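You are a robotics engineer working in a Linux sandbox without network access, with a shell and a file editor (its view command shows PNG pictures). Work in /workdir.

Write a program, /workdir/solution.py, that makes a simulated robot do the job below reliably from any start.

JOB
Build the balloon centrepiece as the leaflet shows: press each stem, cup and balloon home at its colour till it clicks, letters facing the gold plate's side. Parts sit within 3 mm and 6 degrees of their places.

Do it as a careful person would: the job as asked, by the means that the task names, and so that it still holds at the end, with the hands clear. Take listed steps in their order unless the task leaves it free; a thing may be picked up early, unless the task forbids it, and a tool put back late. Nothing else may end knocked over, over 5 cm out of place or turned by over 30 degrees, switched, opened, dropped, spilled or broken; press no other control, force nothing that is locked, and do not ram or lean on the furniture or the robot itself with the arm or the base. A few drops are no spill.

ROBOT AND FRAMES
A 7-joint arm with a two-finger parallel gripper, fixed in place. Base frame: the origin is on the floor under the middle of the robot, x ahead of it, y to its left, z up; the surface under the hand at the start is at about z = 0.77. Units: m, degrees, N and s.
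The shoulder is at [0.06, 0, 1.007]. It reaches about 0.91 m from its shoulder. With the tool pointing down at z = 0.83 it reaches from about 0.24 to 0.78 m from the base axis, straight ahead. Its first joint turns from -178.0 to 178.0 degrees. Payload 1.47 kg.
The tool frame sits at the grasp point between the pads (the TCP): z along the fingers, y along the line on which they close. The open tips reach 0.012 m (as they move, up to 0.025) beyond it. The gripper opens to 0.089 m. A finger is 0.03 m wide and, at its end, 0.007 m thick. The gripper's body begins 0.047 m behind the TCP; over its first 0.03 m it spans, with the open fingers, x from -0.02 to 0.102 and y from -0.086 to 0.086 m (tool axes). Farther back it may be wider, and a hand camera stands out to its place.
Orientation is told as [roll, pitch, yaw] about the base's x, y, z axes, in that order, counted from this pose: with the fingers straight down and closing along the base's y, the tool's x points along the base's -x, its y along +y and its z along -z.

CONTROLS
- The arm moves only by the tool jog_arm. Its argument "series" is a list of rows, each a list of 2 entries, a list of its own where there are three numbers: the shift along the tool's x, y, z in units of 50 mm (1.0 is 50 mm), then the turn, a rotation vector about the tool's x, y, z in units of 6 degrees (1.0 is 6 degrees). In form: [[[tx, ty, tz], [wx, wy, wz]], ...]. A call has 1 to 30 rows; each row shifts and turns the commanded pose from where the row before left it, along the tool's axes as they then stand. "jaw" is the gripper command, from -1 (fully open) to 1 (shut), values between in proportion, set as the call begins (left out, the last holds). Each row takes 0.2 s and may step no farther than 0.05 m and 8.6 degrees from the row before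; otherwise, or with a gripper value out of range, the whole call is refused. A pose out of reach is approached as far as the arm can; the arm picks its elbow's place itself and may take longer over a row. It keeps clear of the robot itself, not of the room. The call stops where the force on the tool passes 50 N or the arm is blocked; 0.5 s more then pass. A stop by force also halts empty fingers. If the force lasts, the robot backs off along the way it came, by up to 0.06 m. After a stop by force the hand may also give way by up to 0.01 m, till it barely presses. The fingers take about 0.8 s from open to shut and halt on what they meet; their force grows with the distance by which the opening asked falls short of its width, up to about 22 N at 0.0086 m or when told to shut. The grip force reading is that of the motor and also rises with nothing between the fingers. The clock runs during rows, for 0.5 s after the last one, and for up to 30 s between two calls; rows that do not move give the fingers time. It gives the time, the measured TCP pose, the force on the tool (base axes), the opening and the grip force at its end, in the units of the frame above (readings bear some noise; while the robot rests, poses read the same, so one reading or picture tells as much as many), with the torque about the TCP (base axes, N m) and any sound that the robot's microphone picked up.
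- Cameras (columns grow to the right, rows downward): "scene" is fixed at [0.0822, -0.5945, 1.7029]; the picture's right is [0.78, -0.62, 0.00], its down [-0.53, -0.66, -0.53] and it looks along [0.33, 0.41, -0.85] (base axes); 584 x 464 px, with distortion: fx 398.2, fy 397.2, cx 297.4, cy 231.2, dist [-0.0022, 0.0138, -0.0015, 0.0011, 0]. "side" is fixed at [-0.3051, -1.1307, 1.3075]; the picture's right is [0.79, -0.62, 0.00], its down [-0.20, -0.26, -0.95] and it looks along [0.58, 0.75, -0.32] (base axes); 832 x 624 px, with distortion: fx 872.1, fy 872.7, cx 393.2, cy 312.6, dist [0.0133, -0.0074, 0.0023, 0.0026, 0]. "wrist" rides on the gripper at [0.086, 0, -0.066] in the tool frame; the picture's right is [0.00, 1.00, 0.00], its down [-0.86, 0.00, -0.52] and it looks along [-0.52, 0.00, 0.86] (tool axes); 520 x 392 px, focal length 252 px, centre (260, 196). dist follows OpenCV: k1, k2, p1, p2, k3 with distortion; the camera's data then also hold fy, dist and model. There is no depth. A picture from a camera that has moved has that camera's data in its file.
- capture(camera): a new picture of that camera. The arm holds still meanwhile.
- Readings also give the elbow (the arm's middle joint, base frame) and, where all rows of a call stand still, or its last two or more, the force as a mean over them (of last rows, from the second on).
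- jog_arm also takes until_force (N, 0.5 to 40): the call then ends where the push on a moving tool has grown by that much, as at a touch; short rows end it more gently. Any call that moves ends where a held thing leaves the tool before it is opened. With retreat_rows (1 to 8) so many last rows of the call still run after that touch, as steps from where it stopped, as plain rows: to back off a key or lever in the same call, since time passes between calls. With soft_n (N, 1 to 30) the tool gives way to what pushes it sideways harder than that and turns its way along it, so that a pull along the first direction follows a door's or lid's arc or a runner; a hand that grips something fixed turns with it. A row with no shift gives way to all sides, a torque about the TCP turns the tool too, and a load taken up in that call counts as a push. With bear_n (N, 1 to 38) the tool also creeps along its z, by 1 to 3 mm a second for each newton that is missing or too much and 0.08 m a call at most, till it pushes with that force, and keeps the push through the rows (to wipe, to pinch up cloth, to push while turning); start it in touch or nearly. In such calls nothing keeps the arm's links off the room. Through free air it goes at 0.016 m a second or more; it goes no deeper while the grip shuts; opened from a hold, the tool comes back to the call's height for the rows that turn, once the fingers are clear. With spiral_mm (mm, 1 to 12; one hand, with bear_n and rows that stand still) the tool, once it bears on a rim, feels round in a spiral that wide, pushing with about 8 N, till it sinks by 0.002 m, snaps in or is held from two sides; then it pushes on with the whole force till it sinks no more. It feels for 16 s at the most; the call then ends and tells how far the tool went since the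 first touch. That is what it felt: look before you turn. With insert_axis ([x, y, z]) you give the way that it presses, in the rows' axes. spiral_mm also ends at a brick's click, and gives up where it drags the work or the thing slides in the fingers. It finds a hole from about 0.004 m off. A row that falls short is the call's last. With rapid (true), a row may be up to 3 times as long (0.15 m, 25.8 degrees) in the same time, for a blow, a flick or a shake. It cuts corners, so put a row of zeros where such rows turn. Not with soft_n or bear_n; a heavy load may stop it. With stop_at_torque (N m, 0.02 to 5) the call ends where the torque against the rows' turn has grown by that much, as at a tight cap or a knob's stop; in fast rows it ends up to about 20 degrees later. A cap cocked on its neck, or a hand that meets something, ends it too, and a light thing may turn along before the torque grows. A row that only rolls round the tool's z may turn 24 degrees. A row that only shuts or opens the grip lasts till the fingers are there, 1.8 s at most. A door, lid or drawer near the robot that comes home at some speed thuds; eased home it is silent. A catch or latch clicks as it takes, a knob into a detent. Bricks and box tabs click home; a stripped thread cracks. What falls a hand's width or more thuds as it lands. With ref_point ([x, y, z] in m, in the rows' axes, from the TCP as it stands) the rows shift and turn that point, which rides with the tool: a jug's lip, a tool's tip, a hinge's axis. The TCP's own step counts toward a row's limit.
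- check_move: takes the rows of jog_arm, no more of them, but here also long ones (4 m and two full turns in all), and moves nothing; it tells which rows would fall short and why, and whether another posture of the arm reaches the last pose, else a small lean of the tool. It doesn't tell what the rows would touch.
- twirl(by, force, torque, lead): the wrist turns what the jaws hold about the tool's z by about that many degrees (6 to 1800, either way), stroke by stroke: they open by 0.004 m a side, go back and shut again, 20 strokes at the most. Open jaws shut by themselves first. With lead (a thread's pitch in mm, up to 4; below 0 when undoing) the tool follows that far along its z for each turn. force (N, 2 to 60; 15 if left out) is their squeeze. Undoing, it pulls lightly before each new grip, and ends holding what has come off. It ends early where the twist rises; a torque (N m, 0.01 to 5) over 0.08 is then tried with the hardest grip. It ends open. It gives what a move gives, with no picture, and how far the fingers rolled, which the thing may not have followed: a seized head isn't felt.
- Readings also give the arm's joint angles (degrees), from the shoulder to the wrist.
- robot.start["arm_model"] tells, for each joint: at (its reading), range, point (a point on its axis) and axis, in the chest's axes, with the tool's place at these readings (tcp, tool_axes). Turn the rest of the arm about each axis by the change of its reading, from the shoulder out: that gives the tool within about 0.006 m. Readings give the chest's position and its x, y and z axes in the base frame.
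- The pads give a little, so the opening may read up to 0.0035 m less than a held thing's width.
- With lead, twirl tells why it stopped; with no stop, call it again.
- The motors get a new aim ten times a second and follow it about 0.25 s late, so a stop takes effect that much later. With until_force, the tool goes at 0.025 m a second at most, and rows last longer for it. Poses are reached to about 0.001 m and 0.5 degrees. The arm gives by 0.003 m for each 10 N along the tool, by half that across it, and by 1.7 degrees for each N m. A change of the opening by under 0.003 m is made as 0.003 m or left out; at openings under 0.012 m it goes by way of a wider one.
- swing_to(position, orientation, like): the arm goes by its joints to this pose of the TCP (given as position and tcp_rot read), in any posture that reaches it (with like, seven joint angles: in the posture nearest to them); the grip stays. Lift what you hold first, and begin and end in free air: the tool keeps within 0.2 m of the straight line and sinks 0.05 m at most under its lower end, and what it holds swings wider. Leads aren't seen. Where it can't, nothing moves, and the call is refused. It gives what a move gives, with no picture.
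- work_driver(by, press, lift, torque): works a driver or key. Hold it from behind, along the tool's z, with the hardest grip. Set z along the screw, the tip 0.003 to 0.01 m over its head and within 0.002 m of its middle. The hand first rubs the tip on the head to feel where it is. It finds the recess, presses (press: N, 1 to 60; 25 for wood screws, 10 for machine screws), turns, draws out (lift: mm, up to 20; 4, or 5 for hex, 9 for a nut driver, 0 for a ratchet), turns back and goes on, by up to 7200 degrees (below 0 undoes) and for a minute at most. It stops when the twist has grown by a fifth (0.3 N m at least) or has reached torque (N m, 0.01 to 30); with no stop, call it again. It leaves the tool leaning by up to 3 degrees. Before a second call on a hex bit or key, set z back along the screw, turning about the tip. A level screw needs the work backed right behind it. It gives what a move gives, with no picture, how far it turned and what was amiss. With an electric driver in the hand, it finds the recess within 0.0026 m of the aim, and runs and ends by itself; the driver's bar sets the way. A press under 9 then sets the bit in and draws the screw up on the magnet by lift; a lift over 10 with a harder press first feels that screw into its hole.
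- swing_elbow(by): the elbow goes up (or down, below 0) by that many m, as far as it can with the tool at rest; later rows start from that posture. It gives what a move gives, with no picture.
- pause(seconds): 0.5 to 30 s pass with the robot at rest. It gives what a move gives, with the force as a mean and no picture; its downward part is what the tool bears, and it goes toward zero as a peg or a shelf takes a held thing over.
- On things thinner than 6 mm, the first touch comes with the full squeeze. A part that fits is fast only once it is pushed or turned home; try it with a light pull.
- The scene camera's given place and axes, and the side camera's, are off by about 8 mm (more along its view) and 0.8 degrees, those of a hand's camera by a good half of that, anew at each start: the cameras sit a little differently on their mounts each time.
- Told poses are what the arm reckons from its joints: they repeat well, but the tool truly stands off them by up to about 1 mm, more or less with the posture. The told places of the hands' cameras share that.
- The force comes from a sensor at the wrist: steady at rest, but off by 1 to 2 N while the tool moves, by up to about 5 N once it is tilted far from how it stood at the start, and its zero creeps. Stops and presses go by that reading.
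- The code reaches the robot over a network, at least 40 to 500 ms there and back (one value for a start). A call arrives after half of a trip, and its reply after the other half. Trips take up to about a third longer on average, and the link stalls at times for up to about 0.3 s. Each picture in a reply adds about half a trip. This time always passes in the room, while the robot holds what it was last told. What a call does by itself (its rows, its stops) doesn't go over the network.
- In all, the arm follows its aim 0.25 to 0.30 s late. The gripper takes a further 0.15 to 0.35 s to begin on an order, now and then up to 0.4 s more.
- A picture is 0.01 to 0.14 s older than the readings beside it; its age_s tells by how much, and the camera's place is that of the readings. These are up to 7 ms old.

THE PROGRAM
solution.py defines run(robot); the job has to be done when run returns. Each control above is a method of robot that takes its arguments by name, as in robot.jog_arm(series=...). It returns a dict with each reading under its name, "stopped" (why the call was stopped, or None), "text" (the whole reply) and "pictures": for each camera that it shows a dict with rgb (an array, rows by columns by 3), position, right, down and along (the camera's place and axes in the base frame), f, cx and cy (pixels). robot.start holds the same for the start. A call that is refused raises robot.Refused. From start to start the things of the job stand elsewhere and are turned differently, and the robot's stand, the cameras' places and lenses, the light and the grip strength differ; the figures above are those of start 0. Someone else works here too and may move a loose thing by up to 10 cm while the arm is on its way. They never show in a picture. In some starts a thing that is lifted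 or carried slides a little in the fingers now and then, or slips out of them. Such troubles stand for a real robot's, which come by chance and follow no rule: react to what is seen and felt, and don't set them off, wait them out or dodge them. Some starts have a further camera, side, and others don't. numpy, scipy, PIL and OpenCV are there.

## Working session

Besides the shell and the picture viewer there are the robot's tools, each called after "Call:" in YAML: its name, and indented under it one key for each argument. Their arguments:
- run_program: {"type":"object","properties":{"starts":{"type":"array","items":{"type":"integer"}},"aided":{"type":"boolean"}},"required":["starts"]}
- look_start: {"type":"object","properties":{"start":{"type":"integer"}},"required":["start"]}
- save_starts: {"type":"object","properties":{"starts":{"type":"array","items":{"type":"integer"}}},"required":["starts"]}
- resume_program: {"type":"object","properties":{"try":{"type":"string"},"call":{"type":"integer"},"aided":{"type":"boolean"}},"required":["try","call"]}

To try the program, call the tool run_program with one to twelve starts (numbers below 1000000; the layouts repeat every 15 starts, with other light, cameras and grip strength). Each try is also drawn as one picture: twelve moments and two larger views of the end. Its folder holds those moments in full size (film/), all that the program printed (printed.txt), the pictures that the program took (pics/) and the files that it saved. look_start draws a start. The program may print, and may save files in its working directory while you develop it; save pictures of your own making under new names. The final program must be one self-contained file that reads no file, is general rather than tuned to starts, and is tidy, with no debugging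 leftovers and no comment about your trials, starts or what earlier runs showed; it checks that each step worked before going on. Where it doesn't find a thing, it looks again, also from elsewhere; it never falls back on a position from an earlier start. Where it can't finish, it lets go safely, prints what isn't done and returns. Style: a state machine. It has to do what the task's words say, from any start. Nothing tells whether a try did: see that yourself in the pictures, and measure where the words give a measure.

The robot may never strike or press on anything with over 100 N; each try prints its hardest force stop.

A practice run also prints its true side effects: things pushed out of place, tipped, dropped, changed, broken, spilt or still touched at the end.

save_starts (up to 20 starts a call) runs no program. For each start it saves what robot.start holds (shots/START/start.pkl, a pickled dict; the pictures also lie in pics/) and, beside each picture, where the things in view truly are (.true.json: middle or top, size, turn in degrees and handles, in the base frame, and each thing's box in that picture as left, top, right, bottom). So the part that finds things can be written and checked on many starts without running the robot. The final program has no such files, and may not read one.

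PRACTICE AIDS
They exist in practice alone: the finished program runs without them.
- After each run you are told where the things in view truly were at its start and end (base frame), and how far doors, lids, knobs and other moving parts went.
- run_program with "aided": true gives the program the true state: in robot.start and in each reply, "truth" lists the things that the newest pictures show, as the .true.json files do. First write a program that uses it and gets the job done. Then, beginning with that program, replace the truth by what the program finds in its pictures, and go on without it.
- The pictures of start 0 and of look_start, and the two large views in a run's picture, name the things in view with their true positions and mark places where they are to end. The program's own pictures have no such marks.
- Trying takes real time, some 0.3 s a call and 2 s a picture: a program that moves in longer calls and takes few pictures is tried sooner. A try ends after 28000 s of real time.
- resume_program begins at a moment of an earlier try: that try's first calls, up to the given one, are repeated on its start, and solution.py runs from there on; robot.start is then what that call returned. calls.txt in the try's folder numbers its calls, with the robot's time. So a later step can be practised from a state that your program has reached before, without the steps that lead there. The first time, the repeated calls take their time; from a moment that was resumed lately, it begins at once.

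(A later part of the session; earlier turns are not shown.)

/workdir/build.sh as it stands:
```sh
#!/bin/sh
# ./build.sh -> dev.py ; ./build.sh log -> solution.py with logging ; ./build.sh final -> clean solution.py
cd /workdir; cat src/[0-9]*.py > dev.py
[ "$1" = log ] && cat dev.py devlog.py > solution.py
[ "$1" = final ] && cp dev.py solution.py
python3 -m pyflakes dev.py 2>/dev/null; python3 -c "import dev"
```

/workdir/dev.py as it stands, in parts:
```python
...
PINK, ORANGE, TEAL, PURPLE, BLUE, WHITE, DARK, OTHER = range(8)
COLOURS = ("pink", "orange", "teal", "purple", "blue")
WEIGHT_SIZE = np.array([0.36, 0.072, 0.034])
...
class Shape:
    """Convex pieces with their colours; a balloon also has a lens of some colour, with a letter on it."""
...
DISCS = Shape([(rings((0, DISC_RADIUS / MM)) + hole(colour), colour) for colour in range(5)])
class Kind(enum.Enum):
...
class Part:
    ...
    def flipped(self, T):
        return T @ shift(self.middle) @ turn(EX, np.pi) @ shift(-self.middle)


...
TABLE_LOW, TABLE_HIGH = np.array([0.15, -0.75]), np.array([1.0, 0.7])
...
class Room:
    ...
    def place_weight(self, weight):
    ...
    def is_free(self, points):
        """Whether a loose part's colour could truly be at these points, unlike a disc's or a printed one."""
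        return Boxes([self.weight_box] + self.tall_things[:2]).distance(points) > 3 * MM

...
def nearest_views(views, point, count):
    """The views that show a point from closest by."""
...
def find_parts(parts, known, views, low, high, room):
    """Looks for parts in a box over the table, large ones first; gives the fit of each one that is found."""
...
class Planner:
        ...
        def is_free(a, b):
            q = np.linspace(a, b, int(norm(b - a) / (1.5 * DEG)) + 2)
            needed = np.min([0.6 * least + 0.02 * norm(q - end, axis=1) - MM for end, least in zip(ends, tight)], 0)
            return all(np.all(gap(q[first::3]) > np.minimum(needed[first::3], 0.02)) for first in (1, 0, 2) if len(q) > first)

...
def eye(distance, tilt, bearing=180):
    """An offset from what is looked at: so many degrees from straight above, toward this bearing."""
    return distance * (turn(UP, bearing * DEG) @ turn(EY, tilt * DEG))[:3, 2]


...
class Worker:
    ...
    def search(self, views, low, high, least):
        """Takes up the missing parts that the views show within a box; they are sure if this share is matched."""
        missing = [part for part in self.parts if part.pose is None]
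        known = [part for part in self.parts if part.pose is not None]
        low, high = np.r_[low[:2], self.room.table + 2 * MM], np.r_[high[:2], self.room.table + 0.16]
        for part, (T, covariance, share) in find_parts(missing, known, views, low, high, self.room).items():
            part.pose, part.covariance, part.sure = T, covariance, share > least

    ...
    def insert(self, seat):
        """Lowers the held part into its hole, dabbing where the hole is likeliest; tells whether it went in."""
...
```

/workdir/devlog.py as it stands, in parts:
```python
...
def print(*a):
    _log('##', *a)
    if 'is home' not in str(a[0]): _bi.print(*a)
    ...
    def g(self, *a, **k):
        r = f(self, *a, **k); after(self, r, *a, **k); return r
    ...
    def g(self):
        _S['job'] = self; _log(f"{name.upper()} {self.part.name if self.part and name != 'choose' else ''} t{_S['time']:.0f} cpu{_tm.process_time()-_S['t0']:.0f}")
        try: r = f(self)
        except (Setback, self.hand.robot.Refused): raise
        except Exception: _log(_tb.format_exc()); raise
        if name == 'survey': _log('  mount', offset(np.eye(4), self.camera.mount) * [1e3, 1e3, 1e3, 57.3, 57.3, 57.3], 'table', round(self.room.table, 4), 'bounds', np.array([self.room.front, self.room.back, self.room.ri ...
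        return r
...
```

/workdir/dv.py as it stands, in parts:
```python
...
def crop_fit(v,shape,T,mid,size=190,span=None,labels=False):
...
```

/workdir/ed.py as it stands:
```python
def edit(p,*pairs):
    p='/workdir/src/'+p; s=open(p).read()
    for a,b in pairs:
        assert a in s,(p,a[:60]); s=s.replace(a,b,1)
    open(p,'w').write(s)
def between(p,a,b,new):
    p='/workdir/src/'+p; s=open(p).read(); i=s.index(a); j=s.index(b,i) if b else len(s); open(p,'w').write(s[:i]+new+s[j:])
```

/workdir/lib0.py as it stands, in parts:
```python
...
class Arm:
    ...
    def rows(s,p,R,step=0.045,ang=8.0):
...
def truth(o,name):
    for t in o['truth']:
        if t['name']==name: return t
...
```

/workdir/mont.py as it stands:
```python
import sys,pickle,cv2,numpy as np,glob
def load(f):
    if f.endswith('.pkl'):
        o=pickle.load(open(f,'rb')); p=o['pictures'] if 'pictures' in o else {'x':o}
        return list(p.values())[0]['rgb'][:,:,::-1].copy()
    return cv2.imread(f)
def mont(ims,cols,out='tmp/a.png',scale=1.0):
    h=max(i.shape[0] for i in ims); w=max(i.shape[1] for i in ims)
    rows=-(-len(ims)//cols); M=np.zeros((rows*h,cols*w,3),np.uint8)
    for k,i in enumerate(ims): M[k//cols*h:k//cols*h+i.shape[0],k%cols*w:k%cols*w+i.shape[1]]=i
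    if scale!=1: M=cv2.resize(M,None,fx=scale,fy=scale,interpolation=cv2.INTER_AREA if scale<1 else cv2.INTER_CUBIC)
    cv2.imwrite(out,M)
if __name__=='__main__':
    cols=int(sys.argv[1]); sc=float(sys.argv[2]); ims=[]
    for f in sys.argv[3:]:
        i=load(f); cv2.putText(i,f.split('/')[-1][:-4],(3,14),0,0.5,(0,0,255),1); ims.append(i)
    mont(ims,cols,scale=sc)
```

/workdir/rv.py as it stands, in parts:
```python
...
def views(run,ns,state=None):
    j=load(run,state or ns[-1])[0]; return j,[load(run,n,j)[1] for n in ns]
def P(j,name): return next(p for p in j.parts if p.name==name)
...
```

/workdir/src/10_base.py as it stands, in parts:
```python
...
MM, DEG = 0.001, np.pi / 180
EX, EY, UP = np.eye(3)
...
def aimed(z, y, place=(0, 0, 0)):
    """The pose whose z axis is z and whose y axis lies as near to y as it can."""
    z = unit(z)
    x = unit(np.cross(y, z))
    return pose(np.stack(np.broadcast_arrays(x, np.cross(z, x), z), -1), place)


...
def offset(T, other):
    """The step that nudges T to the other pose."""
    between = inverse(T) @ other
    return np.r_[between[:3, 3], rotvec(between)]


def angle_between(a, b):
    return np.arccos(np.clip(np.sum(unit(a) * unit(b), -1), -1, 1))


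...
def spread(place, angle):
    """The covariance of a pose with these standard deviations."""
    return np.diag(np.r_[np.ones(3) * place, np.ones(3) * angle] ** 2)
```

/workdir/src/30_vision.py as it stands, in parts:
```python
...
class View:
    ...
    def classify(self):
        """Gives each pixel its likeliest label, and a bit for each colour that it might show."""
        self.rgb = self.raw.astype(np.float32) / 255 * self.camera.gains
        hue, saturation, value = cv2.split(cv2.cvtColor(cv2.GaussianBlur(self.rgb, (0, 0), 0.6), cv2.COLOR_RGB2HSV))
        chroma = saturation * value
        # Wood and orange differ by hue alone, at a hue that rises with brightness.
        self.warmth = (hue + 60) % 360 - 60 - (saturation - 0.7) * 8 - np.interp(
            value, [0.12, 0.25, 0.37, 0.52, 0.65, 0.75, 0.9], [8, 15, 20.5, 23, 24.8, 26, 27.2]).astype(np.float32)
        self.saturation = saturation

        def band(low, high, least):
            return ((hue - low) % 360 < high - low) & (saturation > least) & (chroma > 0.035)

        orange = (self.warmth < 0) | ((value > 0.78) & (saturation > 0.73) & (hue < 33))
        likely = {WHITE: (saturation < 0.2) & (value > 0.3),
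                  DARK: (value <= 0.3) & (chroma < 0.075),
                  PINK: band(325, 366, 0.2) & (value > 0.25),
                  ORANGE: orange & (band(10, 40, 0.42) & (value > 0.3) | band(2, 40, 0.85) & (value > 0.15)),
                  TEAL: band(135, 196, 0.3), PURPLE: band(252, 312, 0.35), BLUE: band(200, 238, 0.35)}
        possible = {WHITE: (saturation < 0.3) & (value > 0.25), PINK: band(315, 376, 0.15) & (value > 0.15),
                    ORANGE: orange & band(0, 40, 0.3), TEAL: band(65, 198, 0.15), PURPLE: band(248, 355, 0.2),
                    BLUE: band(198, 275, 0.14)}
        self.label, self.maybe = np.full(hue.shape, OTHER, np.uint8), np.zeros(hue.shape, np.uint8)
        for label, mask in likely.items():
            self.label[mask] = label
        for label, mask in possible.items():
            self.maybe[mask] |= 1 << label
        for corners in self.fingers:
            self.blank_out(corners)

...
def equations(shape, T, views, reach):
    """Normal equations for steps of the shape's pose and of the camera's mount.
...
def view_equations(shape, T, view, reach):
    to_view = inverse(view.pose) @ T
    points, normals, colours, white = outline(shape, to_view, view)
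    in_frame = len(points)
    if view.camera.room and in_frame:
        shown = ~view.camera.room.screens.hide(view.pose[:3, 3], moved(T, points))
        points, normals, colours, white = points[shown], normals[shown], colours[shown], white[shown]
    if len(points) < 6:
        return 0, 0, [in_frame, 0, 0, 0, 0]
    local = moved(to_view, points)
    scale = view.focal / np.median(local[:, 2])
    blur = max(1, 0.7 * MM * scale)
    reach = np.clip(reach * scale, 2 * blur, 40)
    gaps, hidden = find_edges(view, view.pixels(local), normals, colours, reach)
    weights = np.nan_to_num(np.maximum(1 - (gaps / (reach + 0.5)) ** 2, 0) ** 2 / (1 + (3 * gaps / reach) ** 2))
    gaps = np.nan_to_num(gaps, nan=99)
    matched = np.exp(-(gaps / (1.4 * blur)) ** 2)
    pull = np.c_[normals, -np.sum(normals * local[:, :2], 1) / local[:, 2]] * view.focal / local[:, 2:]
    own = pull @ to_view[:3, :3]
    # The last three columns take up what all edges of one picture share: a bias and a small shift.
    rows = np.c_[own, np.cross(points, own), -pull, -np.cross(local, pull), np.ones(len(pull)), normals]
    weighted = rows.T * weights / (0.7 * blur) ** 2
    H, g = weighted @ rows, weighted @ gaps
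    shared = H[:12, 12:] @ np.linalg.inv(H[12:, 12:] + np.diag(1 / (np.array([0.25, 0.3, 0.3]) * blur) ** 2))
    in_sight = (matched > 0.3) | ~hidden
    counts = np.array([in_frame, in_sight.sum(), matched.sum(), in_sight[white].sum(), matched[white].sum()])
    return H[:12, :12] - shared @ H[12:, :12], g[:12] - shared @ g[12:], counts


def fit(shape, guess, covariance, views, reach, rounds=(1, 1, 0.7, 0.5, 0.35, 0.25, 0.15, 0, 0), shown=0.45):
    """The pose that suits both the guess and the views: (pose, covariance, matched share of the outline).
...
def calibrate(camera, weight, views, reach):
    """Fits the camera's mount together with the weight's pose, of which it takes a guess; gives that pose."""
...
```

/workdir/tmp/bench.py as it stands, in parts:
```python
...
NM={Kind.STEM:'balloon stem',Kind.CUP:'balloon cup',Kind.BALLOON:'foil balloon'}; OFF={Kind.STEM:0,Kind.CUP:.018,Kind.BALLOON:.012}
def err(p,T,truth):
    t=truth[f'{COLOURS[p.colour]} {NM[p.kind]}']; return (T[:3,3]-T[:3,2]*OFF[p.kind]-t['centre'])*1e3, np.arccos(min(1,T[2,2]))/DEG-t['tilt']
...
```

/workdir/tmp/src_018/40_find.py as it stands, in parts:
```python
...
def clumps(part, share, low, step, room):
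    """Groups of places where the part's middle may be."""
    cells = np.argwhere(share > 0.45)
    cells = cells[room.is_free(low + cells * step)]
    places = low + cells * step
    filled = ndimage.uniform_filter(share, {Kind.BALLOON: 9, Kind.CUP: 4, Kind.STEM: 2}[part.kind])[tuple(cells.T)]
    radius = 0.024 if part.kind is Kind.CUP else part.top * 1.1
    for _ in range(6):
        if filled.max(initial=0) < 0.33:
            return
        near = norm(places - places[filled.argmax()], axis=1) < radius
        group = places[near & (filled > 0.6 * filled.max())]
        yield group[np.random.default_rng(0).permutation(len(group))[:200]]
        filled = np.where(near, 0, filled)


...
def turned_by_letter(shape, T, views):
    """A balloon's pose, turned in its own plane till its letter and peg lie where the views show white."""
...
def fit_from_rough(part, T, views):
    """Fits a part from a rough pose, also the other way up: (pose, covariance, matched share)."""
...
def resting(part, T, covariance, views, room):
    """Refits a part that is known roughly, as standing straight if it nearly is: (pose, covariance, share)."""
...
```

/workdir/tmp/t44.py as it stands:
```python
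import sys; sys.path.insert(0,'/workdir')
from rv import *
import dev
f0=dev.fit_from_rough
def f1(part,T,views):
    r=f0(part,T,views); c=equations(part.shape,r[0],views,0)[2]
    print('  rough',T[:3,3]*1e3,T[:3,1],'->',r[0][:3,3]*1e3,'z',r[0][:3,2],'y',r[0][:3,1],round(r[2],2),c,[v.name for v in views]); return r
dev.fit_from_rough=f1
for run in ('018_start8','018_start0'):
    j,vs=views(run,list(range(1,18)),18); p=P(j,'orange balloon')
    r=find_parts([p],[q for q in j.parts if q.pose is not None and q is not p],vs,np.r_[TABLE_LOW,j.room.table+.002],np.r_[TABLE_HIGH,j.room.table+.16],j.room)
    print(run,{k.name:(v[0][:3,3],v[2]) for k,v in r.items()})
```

```bash
cd /workdir && cat > tmp/t50.py <<'E'
import sys; sys.path.insert(0,'/workdir'); sys.path.insert(0,'/workdir/tmp')
from bench import *
np.set_printoptions(precision=2,suppress=True)
K=[1e3]*3+[57.3]*3
for s in (9,6,11,13,5):
    j,vs=views(f'018_start{s}',list(range(1,18)),18); truth={}
    for v in vs: truth.update(v.truth)
    j.camera.mount=np.eye(4)
    W=calibrate(j.camera,j.room.weight,vs[:4],0.014); W=calibrate(j.camera,W,vs,0.01)
    c=equations(DISCS,W,vs,0); H=c[0]+block_diag(*np.linalg.inv([spread([0.02, 0.02, 0.002], [0.001, 0.001, 0.05]), spread(10 * MM, 1 * DEG)]))
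    print(s,offset(np.eye(4),j.camera.mount)*K,W[:3,3]*1e3,truth['balloon weight']['centre'],c[2][2]/c[2][1],np.sqrt(np.diag(np.linalg.inv(H)))*np.r_[K,K])
    if s in(9,6):
      for p in j.parts: p.pose=None
      j.room.table=W[2,3]-WEIGHT_SIZE[2]; j.room.place_weight(W)
      r=find_parts(j.parts,[],vs,np.r_[TABLE_LOW,j.room.table+.002],np.r_[TABLE_HIGH,j.room.table+.16],j.room)
      for p in r: print('   ',p.name,round(r[p][2],2),*err(p,r[p][0],truth),truth[f'{COLOURS[p.colour]} {NM[p.kind]}']['tilt'])
E
python3 tmp/t50.py
```

```text
9 [-3.28  2.04  2.4  -0.39 -0.05 -0.11] [599.04 -19.71 802.1 ] [0.6, -0.021, 0.787] 0.9238462527006975 [0.09 0.11 0.2  0.06 0.04 0.03 0.24 0.29 0.18 0.05 0.04 0.02]
    pink balloon 0.82 [-0.77  2.3  -2.19] -0.2589688550088738 90
    orange balloon 0.8 [-0.24  1.7  -1.23] 0.5537234318284447 95
    teal balloon 0.85 [ 0.09  2.17 -2.15] 0.3548706769333839 0
    purple balloon 0.88 [ 0.08  1.38 -1.2 ] -1.1462311777127638 71
    blue balloon 0.85 [-1.03  1.98 -2.14] 0.41825261512804507 0
    pink cup 0.83 [-0.57  0.43 -1.09] 0.14785907582982225 0
    orange cup 0.79 [-0.66 -0.97 -2.04] 0.1569172040872116 0
    teal cup 0.82 [-0.55  0.85 -1.71] 0.16062228686336835 0
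    purple cup 0.83 [-0.84 -0.5  -2.06] 0.05298225596167656 0
    blue cup 0.76 [-0.99 -0.17 -2.05] 0.06992971126401613 0
    pink stem 0.91 [-1.01  0.15 -1.26] 0.28836329688075435 0
    orange stem 0.9 [-1.25  0.35 -1.63] 0.10488967092683424 0
    teal stem 0.9 [-1.33 -0.04 -2.05] 0.3323226365524227 0
    purple stem 0.96 [-0.88  0.6  -2.07] 0.21482764970815335 0
    blue stem 0.96 [-1.21  0.33 -1.7 ] 0.38971482984318584 94
6 [ 2.62 -1.72 -3.19 -0.45  0.    0.24] [637.25 -89.19 803.5 ] [0.638, -0.09, 0.787] 0.9422244463242994 [0.09 0.11 0.22 0.06 0.03 0.03 0.21 0.31 0.2  0.05 0.03 0.02]
    pink balloon 0.78 [-1.35  0.54 -0.46] 0.517474064558155 0
    orange balloon 0.8 [-0.43  0.78  0.95] 0.2740750396623497 98
    teal balloon 0.79 [-1.06  0.8   0.3 ] 0.04172470925726657 90
    purple balloon 0.78 [-0.22  0.75 -0.48] 0.1851428917026775 0
    blue balloon 0.81 [-0.66  0.79  1.14] -0.7240068142594112 121
    pink cup 0.86 [-0.79  0.48  1.02] 0.7289286185201718 81
    orange cup 0.82 [-0.21  0.1   1.82] 3.06733114742471 81
    teal cup 0.72 [0.11 0.89 0.99] -0.3428388244464031 81
    purple cup 0.71 [-0.24 -0.41 -0.32] 0.45436121243882616 0
    blue cup 0.71 [ 0.15  0.27 -0.38] 0.05527853404605342 0
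    pink stem 0.84 [-0.53  0.57  0.26] 0.12528776505082864 0
    orange stem 0.88 [-0.52  0.91 -0.34] 0.24854445325976326 0
    teal stem 0.82 [-0.13  0.55 -2.98] 0.0729561663821479 0
    purple stem 0.91 [-0.31  0.51 -0.31] 0.2261188335220007 0
    blue stem 0.88 [-0.32  0.53 -0.38] 0.17280278815912084 0
11 [ 0.51  0.7  -2.37 -0.32  0.32  0.36] [ 510.56 -118.14  803.16] [0.511, -0.119, 0.787] 0.9591980195617046 [0.09 0.1  0.23 0.06 0.03 0.03 0.21 0.29 0.21 0.05 0.03 0.02]
13 [ 2.9   2.15 -5.06  0.2   0.23 -0.16] [687.76 -16.22 803.02] [0.688, -0.016, 0.787] 0.9689829629667916 [0.1  0.12 0.24 0.06 0.03 0.03 0.24 0.28 0.23 0.04 0.03 0.02]
5 [0.52 2.93 5.57 0.33 0.41 0.03] [655.64  89.49 804.23] [0.656, 0.09, 0.787] 0.9451620066073675 [0.09 0.11 0.22 0.06 0.03 0.03 0.21 0.25 0.2  0.04 0.03 0.02]
```

```bash
cd /workdir && for s in 0 2 3 5 6 7 8 9 10 11 12 13; do echo "== $s $(grep -m1 mount runs/018_start$s/log.txt | sed 's/bounds.*//')"; grep 'insert' runs/018_start$s/log.txt | python3 -c "
import sys,re,numpy as np
np.set_printoptions(precision=1,suppress=True,linewidth=200)
R={}
for l in sys.stdin:
    m=re.search(r'insert (\w+) (\w+) (\w+) calls (\d+) at \[(.*)\]',l)
    R.setdefault(m[2],[]).append((int(m[4]),*map(float,m[5].split())))
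print('  '+' | '.join(f'{k} n{[int(x[0]) for x in v]} z{np.array(v)[:,3]}' for k,v in R.items()))
"; done
```

```text
== 0   mount [ 4.   0.1 12.1 -0.6 -0.   0.4] table 0.7696 
  stem n[3, 4, 2, 3, 4, 2] z[ 1.2  1.1 -0.1  0.9  1.9  2.3] | cup n[3, 3, 2, 4, 2] z[2.  1.9 1.6 1.8 0.9] | balloon n[3, 3, 3, 11, 3] z[0.5 2.2 0.  0.4 0.6]
== 2   mount [-4.9  1.6 -3.4 -0.6  0.  -0.1] table 0.7694 
  stem n[3, 3, 3, 4, 3] z[0.5 0.6 0.4 1.2 1.5] | cup n[3, 2, 3, 3, 2] z[1.4 2.2 1.8 0.9 1.6] | balloon n[2, 5, 3, 3, 4] z[ 0.7 -0.5  1.8  0.8  1. ]
== 3   mount [-3.6  5.8  0.2 -0.4  0.  -0. ] table 0.7696 
  stem n[2, 3, 3, 3, 19, 3] z[0.  0.4 1.3 1.3 1.3 1.4] | cup n[3, 5, 2, 2, 7] z[1.4 0.4 1.4 1.6 3.4] | balloon n[10, 4, 3, 2, 4, 17] z[ 1.8 -2.4  0.4  0.9  0.1  1.9]
== 5   mount [-0.8  0.2  5.  -0.1  0.4  0. ] table 0.7692 
  stem n[26, 2, 4, 3, 25, 5, 3] z[14.6  0.9  2.7  0.2 16.5  2.9  0.2] | cup n[3, 4, 3, 4, 3] z[-0.1  0.9  1.5  2.5  2.6] | balloon n[3, 3] z[2.2 0.6]
== 6   mount [ 2.6 -1.7 -3.2 -0.4  0.   0.2] table 0.7695 
  stem n[7, 5, 3, 3, 3] z[-1.8  0.8  0.7 -0.2  0.4] | cup n[3, 3, 2, 25, 25, 26, 7, 3] z[ 1.8  0.1  1.5 17.5  9.6 13.3  2.5  0.7] | balloon n[4, 7, 2, 2, 3] z[ 1.1 -0.6  0.2 -0.4  0.8]
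== 7   mount [ 0.4  0.2  4.4  0.1 -0.1  0.9] table 0.7695 
  stem n[3, 3, 4, 3, 25, 25, 4, 3, 2] z[ 0.9 -1.8 -1.7  0.5 13.1 12.9  1.2  2.3  1.3] | cup n[2, 2, 2, 3, 3] z[0.2 0.3 1.9 1.6 1.1] | balloon n[2, 3, 3, 4, 3] z[0.4 1.3 1.4 0.7 3.9]
== 8   mount [ 2.4 -0.  -1.  -0.2  0.3  0.3] table 0.7695 
  stem n[4, 2, 3, 27, 26, 4, 26, 26, 2] z[ 0.7  1.6  1.5 15.1 14.8  1.1 13.5 13.   1.1] | cup n[3, 3, 3, 6, 4] z[1.5 1.6 1.6 1.  0.7] | balloon n[3, 3, 3, 5, 3] z[ 0.1  0.3 -0.   0.3  0.5]
== 9   mount [-4.5  1.3  2.3 -0.6  0.2 -0.1] table 0.7678 
  stem n[3, 3, 4, 5, 4] z[1.2 2.  1.1 1.1 0.7] | cup n[3, 3, 3, 2, 3] z[1.5 2.3 0.4 2.3 2.1] | balloon n[2, 6, 2, 4, 2] z[ 2.   2.9 -0.3  1.9  0.9]
== 10   mount [-3.6  1.5  3.1 -0.1 -0.  -0.6] table 0.7696 
  stem n[26, 2, 3, 4, 3, 5] z[13.9  2.8  1.8  1.   0.7  1.2] | cup n[3, 3, 3, 4, 3] z[1.7 1.6 0.7 0.8 1.6] | balloon n[3, 25, 26, 3, 3, 2, 26] z[-0.4 14.9 23.4  0.7  0.3  1.3  2.1]
== 11   mount [ 0.5  0.7 -2.4 -0.3  0.3  0.4] table 0.7692 
  stem n[3, 2, 3, 3, 25, 26, 4, 3] z[-0.5  1.1  1.1  0.5 14.8 16.9  1.   2.7] | cup n[3, 3, 3, 4, 2] z[2.1 1.9 2.  1.5 0.8] | balloon n[3, 2, 2, 4, 3] z[1.3 0.4 0.8 1.3 1.2]
== 12   mount [ 0.6  2.7 -5.1 -0.4  0.1  0.4] table 0.7694 
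  stem n[26, 15, 4, 3, 2, 11] z[12.6 -0.9  2.3 -0.1  0.1  2.5] | cup n[3, 3, 5, 3, 4] z[1.7 1.8 0.9 2.5 1.3] | balloon n[4, 3, 3, 11, 12] z[-0.6  0.8 -0.3  1.5  1.8]
== 13   mount [ 2.9  2.1 -5.1  0.2  0.2 -0.2] table 0.769 
  stem n[3, 3, 3, 3, 3] z[1.1 0.7 0.8 2.7 1.8] | cup n[3, 6, 3, 3, 4] z[ 0.6  1.   1.1 -0.4  0.4] | balloon n[4, 3, 3, 3, 3, 4] z[ 0.9  0.7 -4.1 -2.5  4.4  0.9]
```

```bash
cd /workdir && python3 - <<'E'
from ed import *
edit('30_vision.py',('''    matched = np.exp(-(gaps / (1.4 * blur)) ** 2)
''',''),
('''    shared = H[:12, 12:] @ np.linalg.inv(H[12:, 12:] + np.diag(1 / (np.array([0.25, 0.3, 0.3]) * blur) ** 2))
''','''    common = np.linalg.inv(H[12:, 12:] + np.diag(1 / np.array([0.25 * blur, 0.7, 0.7]) ** 2))
    shared = H[:12, 12:] @ common
    matched = np.exp(-((gaps - rows[:, 12:] @ common @ g[12:]) / (1.4 * blur)) ** 2)
'''))
E
./build.sh && time python3 tmp/bench.py
```

```text
_start0   90   95   97   98   97   89   94   93   94   81   91   62   90   88   84  | mean [ 0.2 -0.9 -0.4] rms 0.69 7s
_start2   83   97   96   99   97   93   92   89   93   88   75!  73   88   83   81  | mean [ 0.6  0.9 -0.2] rms 0.92 7s
_start3   79   87   94   93   88   84   86   77   82   75   83   81   87   83   85  | mean [ 0.3  0.3 -0. ] rms 0.66 7s
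_start5   85   84   93   96   88   93   84   91   87   80   92   82   89   89   83  | mean [ 0.1 -0.6 -0.1] rms 0.68 7s
_start6   87   87   88!  95   95   88   83   75   81   79   82   80   79   81   76! | mean [-0.4  0.6  0.2] rms 0.73 8s
_start7   83!  96   96   99   98   87   94   91   88   87   90   74   84   84   80  | mean [ 0.7  0.2 -0.5] rms 0.73 6s
_start8   85   97   96   98   94   90   91   94   88   85   93   77   87   86   85  | mean [ 0.7  0.6 -0.1] rms 0.77 7s
_start9   93   92   95!  98   96   85   --   87   87   81   85!  --   87   89   85! | mean [-0.6  0.6 -2. ] rms 1.39 8s
start10   93   94   94   97   97   94   94   88   93   88   86   85   83   86   78  | mean [ 0.5  0.4 -0.4] rms 0.65 7s
start11   93   95   97   98   97   87   93   85   91   77   81   68   82   82   82  | mean [ 0.2  0.9 -0.8] rms 0.84 7s
start12   93   96   95   98   97   87   87   93   91   82   88   85   91   88   85  | mean [ 0.4 -0.1 -0.7] rms 0.68 6s
start13   81   93   94   97   91   84   83   88   83   76   85   78   84   79   81  | mean [-0.4  0.3 -0.7] rms 0.76 7s
_start1   95   93   91!  97   92   91   89   89   91   81   87   83   89   88   82  | mean [ 0.6  0.4 -0.2] rms 0.54 6s
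_start4   84   93   96   97   96   89   88   89   89   83   89   83   84   78   79  | mean [-0.2  0.2 -0.1] rms 0.61 7s
real	0m51.303s
user	1m36.584s
sys	0m0.930s
```

```bash
cd /workdir && python3 - <<'E'
from ed import *
edit('30_vision.py',
('''    common = np.linalg.inv(H[12:, 12:] + np.diag(1 / np.array([0.25 * blur, 0.7, 0.7]) ** 2))
    shared = H[:12, 12:] @ common
    matched = np.exp(-((gaps - rows[:, 12:] @ common @ g[12:]) / (1.4 * blur)) ** 2)
''','''    common = np.linalg.inv(H[12:, 12:] + np.diag(1 / (np.array([0.25, 0.3, 0.3]) * blur) ** 2))
    shared = H[:12, 12:] @ common
    matched = np.exp(-((gaps - rows[:, 12:] @ common @ g[12:]) / (1.4 * blur)) ** 2)
'''))
E
./build.sh && time python3 tmp/bench.py
```

```text
_start0   90   96   98   98   97   90   94   93   94   82   92   61   89   88   85  | mean [ 0.1 -0.9 -0.2] rms 0.63 8s
_start2   83   97   96   99   97   92   92   89   94   88   79   73   87   82   84  | mean [ 0.6  1.  -0.2] rms 0.85 7s
_start3   79   85   92   93   88   84   87   71   82   76   85   81   87   84   84  | mean [ 0.3  0.2 -0.1] rms 0.45 8s
_start5   84   85   94   96   87   92   83   91   88   80   92   82   90   89   83  | mean [ 0.1 -0.7  0.3] rms 0.59 7s
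_start6   86   89   90!  95   95   87   83   74   81   80   81   82   80   80   83  | mean [-0.5  0.5  0.3] rms 0.68 8s
_start7   82   96   95   98   98   88   94   90   89   85   90   74   84   84   81  | mean [ 0.7  0.2 -0.4] rms 0.65 7s
_start8   85   97   96   98   95   90   91   95   87   83   93   77   87   86   90  | mean [ 0.7  0.5 -0.2] rms 0.65 7s
_start9   93   92   93   98   97   85   83   87   88   81   89!  84   87!  90   86! | mean [-0.8  0.3 -1.7] rms 1.20 7s
start10   93   93   94   97   96   94   93   87   93   87   87   85   84   86   78  | mean [ 0.5  0.3 -0.2] rms 0.51 7s
start11   94   95   96   98   97   85   94   85   91   78   81   72   82   82   82  | mean [ 0.1  0.9 -0.7] rms 0.77 8s
start12   93   95   94   98   96   87   89   90   90   81   88   85   91   88   85  | mean [ 0.4 -0.2 -0.5] rms 0.54 8s
start13   81   94   94   97   92   84   82   89   82   74   87   79   84   83   83  | mean [-0.4  0.2 -0.6] rms 0.67 8s
_start1   94   94   96   98   93   92   87   88   92   83   88   84   88   88   83  | mean [ 0.5  0.5 -0.1] rms 0.48 7s
_start4   83   93   96   97   94   88   89   89   89   82   90   83   85   78   80  | mean [-0.3  0.1 -0. ] rms 0.51 8s
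real	0m55.280s
user	1m45.025s
sys	0m1.048s
```

```bash
cd /workdir && cat > tmp/t51.py <<'E'
import sys; sys.path.insert(0,'/workdir')
from rv import *
import dev
ims=[]
for run in ('018_start0','018_start8','018_start11'):
    j,vs=views(run,list(range(1,18)),18); p=P(j,'orange balloon'); p.pose=None
    r=find_parts([p],[q for q in j.parts if q.pose is not None and q is not p],vs,np.r_[TABLE_LOW,j.room.table+.002],np.r_[TABLE_HIGH,j.room.table+.16],j.room)
    T=r[p][0]; print(run,T[:3,3],T[:3,2],T[:3,1],r[p][2],vs[0].truth.get('orange foil balloon'))
    for v in nearest_views(vs,T[:3,3],6): ims.append(crop_fit(v,p.shape,T,T[:3,3],250,.075))
mont(ims,6)
E
python3 tmp/t51.py
```

```text
Traceback (most recent call last):
  File "/workdir/tmp/t51.py", line 8, in <module>
    T=r[p][0]; print(run,T[:3,3],T[:3,2],T[:3,1],r[p][2],vs[0].truth.get('orange foil balloon'))
      ~^^^
KeyError: <dev.Part object at 0x7f2fc5153850>
```

View /workdir/tmp/a.png

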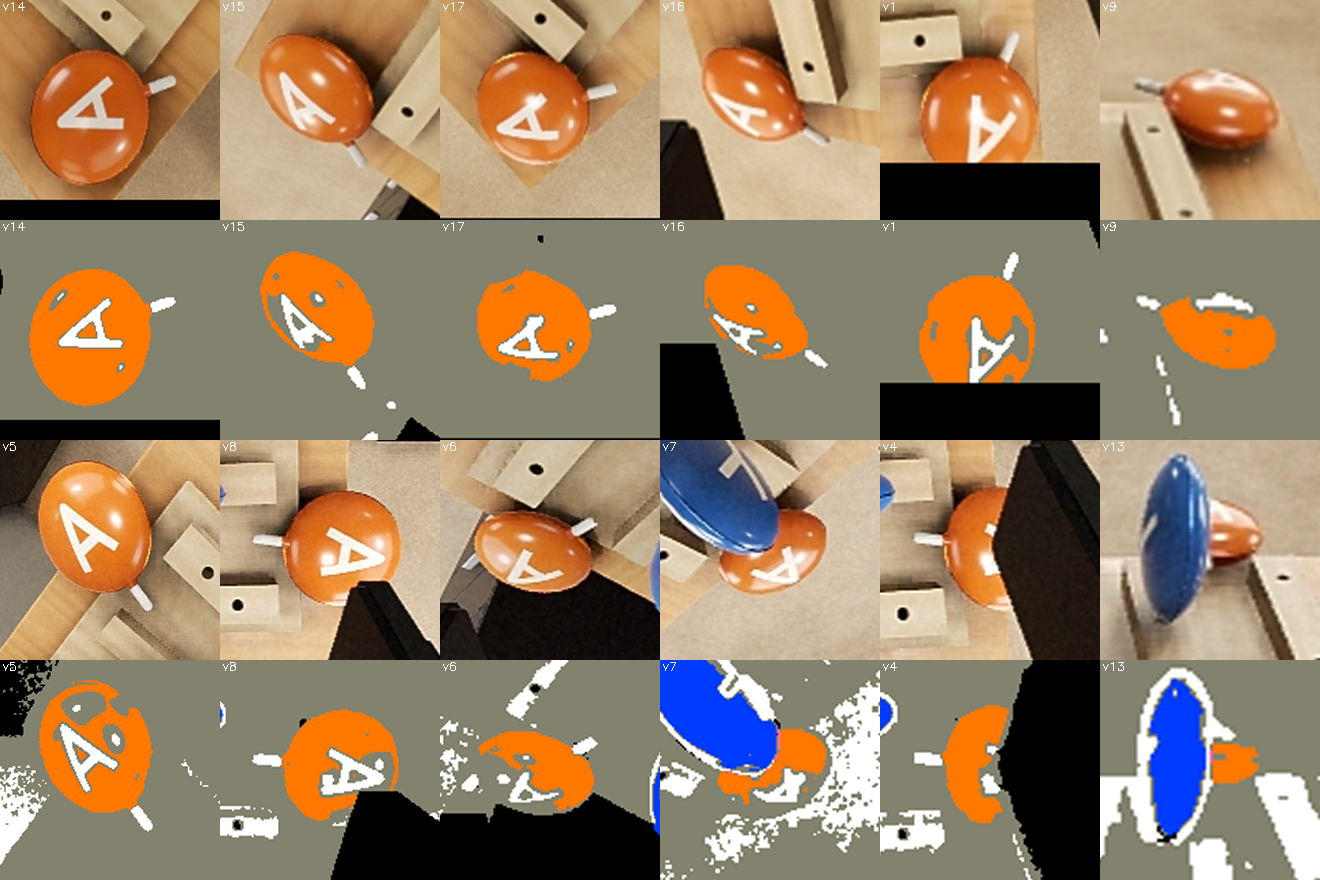

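```bash
cd /workdir && python3 - <<'E'
from ed import *
between('40_find.py','def fit_from_rough(','def resting(','''def fit_from_rough(part, T, views):
    """Fits a part from a rough pose, also the other way up: (pose, covariance, matched share)."""
    loose, quick = spread(8 * MM, 0.5), (1, 1, 0.6, 0.3, 0)
    if part.kind is not Kind.BALLOON:
        first = fit(part.shape, T, loose, views, 7 * MM)
        second = fit(part.shape, part.flipped(first[0]), loose, views, 6 * MM)
        return max(first, second, key=lambda result: result[2])
    for _ in range(5):
        before, T = T, fit(Shape([], part.colour), T, loose, views, 12 * MM, quick)[0]
        if angle_between(before[:3, 1], T[:3, 1]) < 2 * DEG:
            break
    standing = abs(T[2, 1]) < 0.25 and T[2, 3] > views[0].camera.room.table + 0.064
    T = aimed(UP, T[:3, 1], T[:3, 3]) if standing else turned_by_letter(part.shape, T, views)
    return fit(part.shape, T, loose, views, 4 * MM)


''')
E
./build.sh && python3 tmp/t44.py;  time python3 tmp/bench.py
```

```text
  rough [ 278.   -426.    783.52] [-0.53 -0.31  0.79] -> [ 267.62 -431.02  788.79] z [-0.9   0.44 -0.07] y [-0.1  -0.04  0.99] 0.77 [1039.   1034.    797.8   498.    368.37] ['v14', 'v15', 'v17', 'v16', 'v1', 'v9']
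  rough [ 266.   -426.    775.52] [-0.09 -0.67  0.74] -> [ 267.62 -431.02  788.79] z [-0.9   0.44 -0.07] y [-0.1  -0.04  0.99] 0.77 [1039.   1034.    797.03  498.    368.3 ] ['v14', 'v15', 'v17', 'v16', 'v1', 'v9']
  rough [ 278.   -418.    791.52] [-0.51 -0.81  0.31] -> [ 278.43 -420.29  790.47] z [-0.84  0.48 -0.24] y [-0.53 -0.8   0.26] 0.2 [885.   816.   166.14 311.    42.28] ['v14', 'v15', 'v17', 'v16', 'v1', 'v9']
  rough [ 270.   -430.    775.52] [-0.53 -0.31  0.79] -> [ 267.61 -431.02  788.78] z [-0.9   0.44 -0.07] y [-0.1  -0.04  0.99] 0.77 [1039.   1034.    797.74  498.    368.38] ['v14', 'v15', 'v17', 'v16', 'v1', 'v9']
018_start8 {'orange balloon': (array([ 0.27, -0.43,  0.79]), np.float64(0.7701245814817241))}
  rough [ 370.   -510.    791.58] [-0.29 -0.8   0.53] -> [ 365.06 -524.31  788.56] z [-0.13 -0.98 -0.13] y [-0.   -0.13  0.99] 0.63 [1059.    857.    541.52  404.    231.01] ['v5', 'v8', 'v6', 'v7', 'v4', 'v13']
  rough [ 374.   -502.    803.58] [-0.29 -0.8   0.53] -> [ 365.06 -524.32  788.56] z [-0.13 -0.98 -0.13] y [-0.   -0.13  0.99] 0.63 [1059.    857.    543.8   404.    231.11] ['v5', 'v8', 'v6', 'v7', 'v4', 'v13']
  rough [ 370.   -506.    791.58] [-0.26 -0.97  0.  ] -> [ 370.45 -514.44  797.93] z [ 0.37  0.25 -0.9 ] y [-0.38 -0.84 -0.39] 0.24 [1134.    762.    188.1   384.     63.57] ['v5', 'v8', 'v6', 'v7', 'v4', 'v13']
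  rough [ 346.   -506.    795.58] [ 0.48 -0.74  0.48] -> [ 351.1  -510.92  790.45] z [-0.44 -0.7  -0.56] y [ 0.51 -0.71  0.48] 0.23 [741.   562.   129.31 159.    33.41] ['v5', 'v8', 'v6', 'v7', 'v4', 'v13']
  rough [ 362.   -494.    811.58] [ 0.   -0.92  0.39] -> [ 360.75 -503.92  797.38] z [-0.35 -0.52 -0.78] y [ 0.24 -0.85  0.47] 0.26 [745.   575.   151.86 153.    33.18] ['v5', 'v8', 'v6', 'v7', 'v4', 'v13']
  rough [ 350.   -498.    807.58] [ 0.34 -0.91  0.26] -> [ 357.53 -502.32  801.65] z [0.19 0.45 0.87] y [ 0.35 -0.86  0.36] 0.22 [693.   543.   125.67  94.     1.77] ['v5', 'v8', 'v6', 'v7', 'v4', 'v13']
  rough [ 378.   -490.    811.58] [-0.29 -0.8   0.53] -> [ 374.11 -505.81  787.65] z [ 0.82 -0.57 -0.11] y [-0.55 -0.82  0.14] 0.3 [872.   503.   151.26 137.    54.92] ['v5', 'v8', 'v6', 'v7', 'v4', 'v13']
018_start0 {'orange balloon': (array([ 0.36, -0.52,  0.79]), np.float64(0.6149672154607924))}
_start0   90   96   98   98   97   90   94   93   94   82   92   61   89   88   84  | mean [ 0.1 -0.9 -0.2] rms 0.63 9s
_start2   83   97   96   99   97   92   92   89   94   88   79   73   87   82   84  | mean [ 0.6  1.  -0.2] rms 0.85 8s
_start3   79   85   92   93   88   84   87   71   82   76   84   82   87   84   84  | mean [ 0.3  0.2 -0.1] rms 0.45 8s
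_start5   84   85   94   96   87   92   83   91   88   80   92   82   90   89   83  | mean [ 0.1 -0.7  0.3] rms 0.59 8s
_start6   86   89   90!  95   95   87   83   74   81   80   82   82   80   80   83  | mean [-0.5  0.5  0.3] rms 0.68 8s
_start7   82   96   95   98   98   88   94   90   89   85   90   73   84   84   81  | mean [ 0.7  0.2 -0.4] rms 0.65 7s
_start8   85   97   96   98   95   90   91   95   87   83   93   77   88   86   90  | mean [ 0.7  0.5 -0.2] rms 0.65 7s
_start9   93   92   93   98   97   85   83   87   88   81   89!  84   86!  89   86! | mean [-0.8  0.3 -1.7] rms 1.20 7s
start10   93   93   94   97   96   94   93   87   93   87   87   85   84   86   78  | mean [ 0.5  0.3 -0.2] rms 0.50 7s
start11   94   95   96   98   97   85   94   85   91   78   81   72   83   82   83  | mean [ 0.1  0.9 -0.7] rms 0.77 8s
start12   93   95   94   98   96   87   89   90   90   81   88   85   91   88   85  | mean [ 0.4 -0.2 -0.5] rms 0.54 7s
start13   81   94   94   97   92   84   82   89   82   74   87   79   84   83   83  | mean [-0.4  0.2 -0.6] rms 0.68 8s
_start1   94   94   96   98   93   92   87   88   92   83   89   84   88   88   83  | mean [ 0.5  0.5 -0.1] rms 0.48 7s
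_start4   83   93   96   97   94   88   89   89   89   82   90   83   86   77   80  | mean [-0.3  0.1  0. ] rms 0.55 8s
real	0m55.546s
user	1m44.688s
sys	0m1.124s
```

```bash
cd /workdir && python3 - <<'E'
from ed import *
edit('40_find.py',('''    cells = np.argwhere(share > 0.45)
    cells = cells[room.is_free(low + cells * step)]
    places = low + cells * step
    filled = ndimage.uniform_filter(share, {Kind.BALLOON: 9, Kind.CUP: 4, Kind.STEM: 2}[part.kind])[tuple(cells.T)]
''','''    filled = ndimage.uniform_filter(share, {Kind.BALLOON: 9, Kind.CUP: 4, Kind.STEM: 2}[part.kind])
    cells = np.argwhere((share > 0.45) | (filled > 0.3))
    cells = cells[room.is_free(low + cells * step)]
    places, filled = low + cells * step, filled[tuple(cells.T)]
'''))
E
./build.sh && python3 tmp/t44.py;  python3 tmp/t51.py
```

```text
  rough [ 270.   -430.    787.52] [0. 0. 1.] -> [ 267.63 -431.04  788.77] z [-0.9   0.44 -0.07] y [-0.1  -0.04  0.99] 0.77 [1039.   1034.    798.6   498.    368.86] ['v14', 'v15', 'v17', 'v16', 'v1', 'v9']
  rough [ 274.   -430.    779.52] [-0.53 -0.31  0.79] -> [ 267.63 -431.04  788.76] z [-0.9   0.44 -0.07] y [-0.1  -0.04  0.99] 0.77 [1039.   1034.    798.11  498.    368.83] ['v14', 'v15', 'v17', 'v16', 'v1', 'v9']
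  rough [ 270.   -418.    779.52] [-0.29 -0.8   0.53] -> [ 268.19 -430.82  785.23] z [-0.95  0.31 -0.08] y [-0.14 -0.18  0.97] 0.42 [971.   960.   440.52 434.   121.77] ['v14', 'v15', 'v17', 'v16', 'v1', 'v9']
  rough [ 282.   -426.    787.52] [-0.53 -0.31  0.79] -> [ 267.61 -431.02  788.79] z [-0.9   0.44 -0.07] y [-0.1  -0.04  0.99] 0.77 [1039.   1034.    797.87  498.    368.36] ['v14', 'v15', 'v17', 'v16', 'v1', 'v9']
018_start8 {'orange balloon': (array([ 0.27, -0.43,  0.79]), np.float64(0.7723493873527342))}
  rough [ 366.   -514.    779.58] [-0.09 -0.67  0.74] -> [ 365.07 -524.32  788.55] z [-0.13 -0.98 -0.13] y [-0.   -0.13  0.99] 0.63 [1059.    857.    543.33  404.    231.93] ['v5', 'v8', 'v6', 'v7', 'v4', 'v13']
  rough [ 370.   -514.    795.58] [-0.22 -0.43  0.88] -> [ 365.06 -524.31  788.56] z [-0.13 -0.98 -0.13] y [-0.   -0.13  0.99] 0.63 [1059.    857.    541.48  404.    231.04] ['v5', 'v8', 'v6', 'v7', 'v4', 'v13']
  rough [ 374.   -502.    807.58] [-0.21 -0.96  0.18] -> [ 372.67 -510.92  804.63] z [ 0.42  0.12 -0.9 ] y [-0.45 -0.84 -0.32] 0.24 [1098.    749.    185.18  341.     58.19] ['v5', 'v8', 'v6', 'v7', 'v4', 'v13']
  rough [ 374.   -502.    795.58] [-0.29 -0.8   0.53] -> [ 365.06 -524.32  788.56] z [-0.13 -0.98 -0.13] y [-0.   -0.13  0.99] 0.63 [1059.    857.    543.55  404.    231.03] ['v5', 'v8', 'v6', 'v7', 'v4', 'v13']
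  rough [ 350.   -494.    799.58] [-0.09 -0.67  0.74] -> [ 365.29 -519.57  782.93] z [-0.16 -0.9  -0.4 ] y [ 0.02 -0.41  0.91] 0.44 [898.   706.   314.06 275.   103.53] ['v5', 'v8', 'v6', 'v7', 'v4', 'v13']
  rough [ 350.   -502.    803.58] [ 0.34 -0.91  0.26] -> [ 357.86 -502.65  800.22] z [-0.38 -0.49 -0.79] y [ 0.32 -0.87  0.38] 0.24 [760.   589.   141.78 165.    29.68] ['v5', 'v8', 'v6', 'v7', 'v4', 'v13']
  rough [ 366.   -494.    811.58] [ 0.   -0.92  0.39] -> [ 369.36 -499.07  807.7 ] z [-0.42 -0.24 -0.87] y [-0.02 -0.96  0.28] 0.24 [865.   648.   157.57 198.    45.44] ['v5', 'v8', 'v6', 'v7', 'v4', 'v13']
018_start0 {'orange balloon': (array([ 0.36, -0.52,  0.79]), np.float64(0.6175352797978593))}
018_start0 [ 0.36 -0.52  0.79] [-0.12 -0.98 -0.13] [-0.   -0.13  0.99] 0.6175352797978593 {'name': 'orange foil balloon', 'centre': [0.366, -0.512, 0.79], 'size': [0.084, 0.036, 0.108], 'yaw': -8.0, 'tilt': 96, 'foot_top_z': [0.766, 0.815]}
018_start8 [ 0.27 -0.43  0.79] [-0.9   0.44 -0.07] [-0.1  -0.04  0.99] 0.7723493873527342 {'name': 'orange foil balloon', 'centre': [0.278, -0.436, 0.79], 'size': [0.084, 0.036, 0.108], 'yaw': -115.0, 'tilt': 94, 'foot_top_z': [0.765, 0.815]}
018_start11 [ 0.36 -0.49  0.84] [-0.01  0.    1.  ] [-1.    0.03 -0.01] 0.7216932970811377 {'name': 'orange foil balloon', 'centre': [0.36, -0.489, 0.832], 'size': [0.084, 0.036, 0.108], 'yaw': -92.0, 'tilt': 0, 'foot_top_z': [0.778, 0.886]}
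```

View /workdir/tmp/a.png

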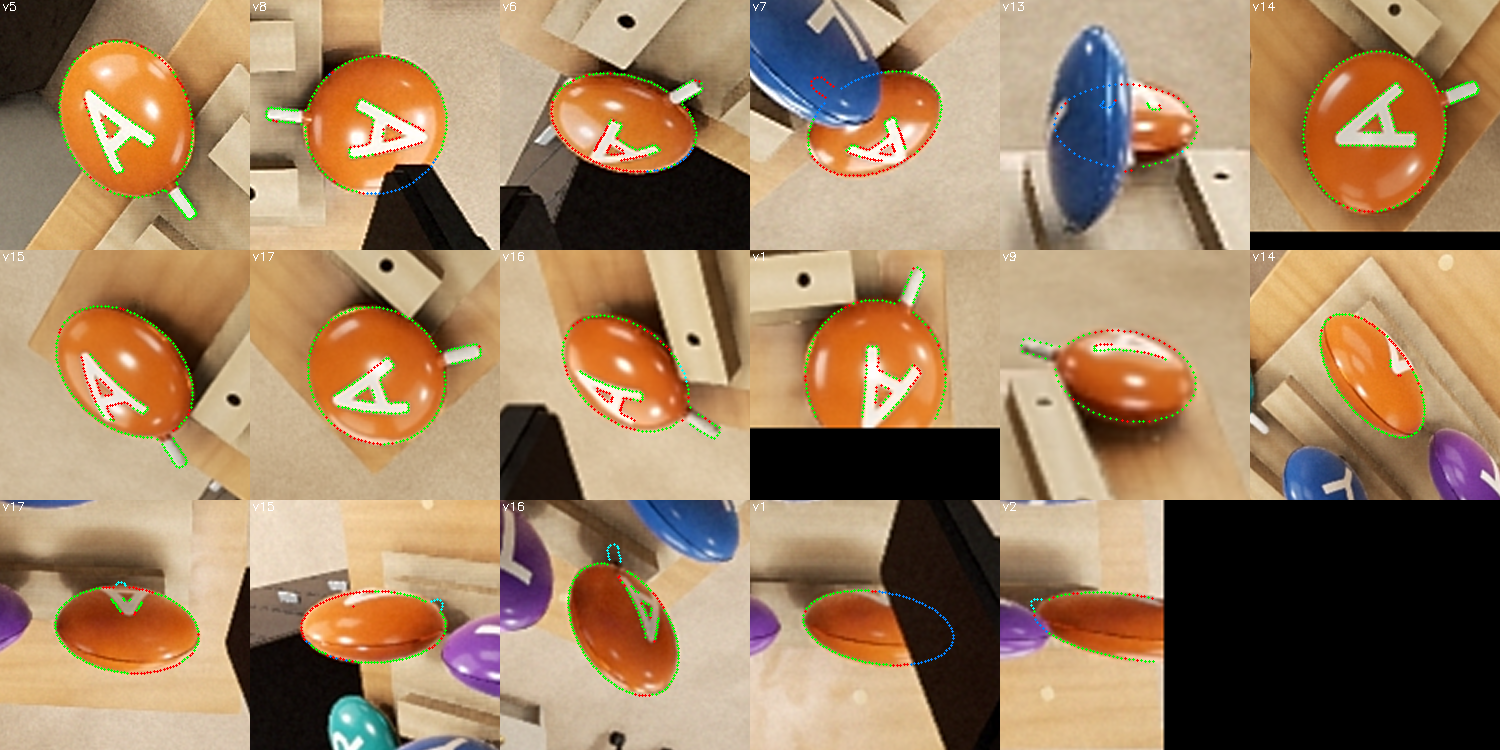

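```bash
cd /workdir && python3 - <<'E'
from ed import *
edit('30_vision.py',('''        possible = {WHITE: (saturation < 0.3) & (value > 0.25), PINK: band(315, 376, 0.15) & (value > 0.15),
                    ORANGE: orange & band(0, 40, 0.3), TEAL: band(65, 198, 0.15), PURPLE: band(248, 355, 0.2),
                    BLUE: band(198, 275, 0.14)}
''','''        sheen = ndimage.maximum_filter(likely[ORANGE], 11) & (self.warmth < 5) & (value > 0.7)
        possible = {WHITE: (saturation < 0.3) & (value > 0.25), PINK: band(315, 376, 0.15) & (value > 0.15),
                    ORANGE: (orange | sheen) & band(0, 40, 0.3), TEAL: band(65, 198, 0.15),
                    PURPLE: band(248, 355, 0.2), BLUE: band(198, 275, 0.14)}
'''))
E
./build.sh && time python3 tmp/bench.py
```

```text
_start0   89   96   97   98   97   89   95   93   94   83   92   73   89   88   85  | mean [ 0.1 -0.9 -0.2] rms 0.63 7s
_start2   83   97   96   99   97   92   92   89   93   88   78   80   87   82   84  | mean [ 0.6  0.9 -0.2] rms 0.84 7s
_start3   79   85   92   93   88   84   87   71   82   76   85   82   87   84   84  | mean [ 0.3  0.2 -0.1] rms 0.46 8s
_start5   84   88   94   97   87   93   83   91   88   81   92   85   90   89   83  | mean [ 0.1 -0.7  0.3] rms 0.58 7s
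_start6   86   89   90!  95   95   87   83   75   81   80   82   82   80   81   83  | mean [-0.5  0.5  0.3] rms 0.69 8s
_start7   82   96   95   98   98   88   94   90   89   85   90   83   85   84   82  | mean [ 0.7  0.2 -0.4] rms 0.64 7s
_start8   85   96   96   98   95   90   91   95   87   83   93   88   87   86   90  | mean [ 0.7  0.5 -0.2] rms 0.65 7s
_start9   93   92   93   98   97   85   83   87   88   81   89!  87   87!  90   86! | mean [-0.8  0.3 -1.7] rms 1.20 7s
start10   93   93   94   97   96   94   93   87   93   87   88   85   84   86   78  | mean [ 0.4  0.3 -0.2] rms 0.50 6s
start11   94   95   96   98   97   85   94   85   91   78   81   81   82   82   82  | mean [ 0.1  0.8 -0.7] rms 0.76 7s
start12   93   94   94   98   96   87   88   90   90   81   88   86   91   88   85  | mean [ 0.4 -0.2 -0.5] rms 0.54 6s
start13   81   94   94   97   92   84   82   89   82   74   87   81   84   83   83  | mean [-0.4  0.2 -0.6] rms 0.67 7s
_start1   94   95   96   98   92   92   87   88   92   82   88   84   88   88   82  | mean [ 0.5  0.5 -0.1] rms 0.48 6s
_start4   83   93   96   97   94   88   89   89   89   82   90   85   86   78   80  | mean [-0.3  0.1 -0. ] rms 0.54 7s
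real	0m51.854s
user	1m38.089s
sys	0m1.016s
```

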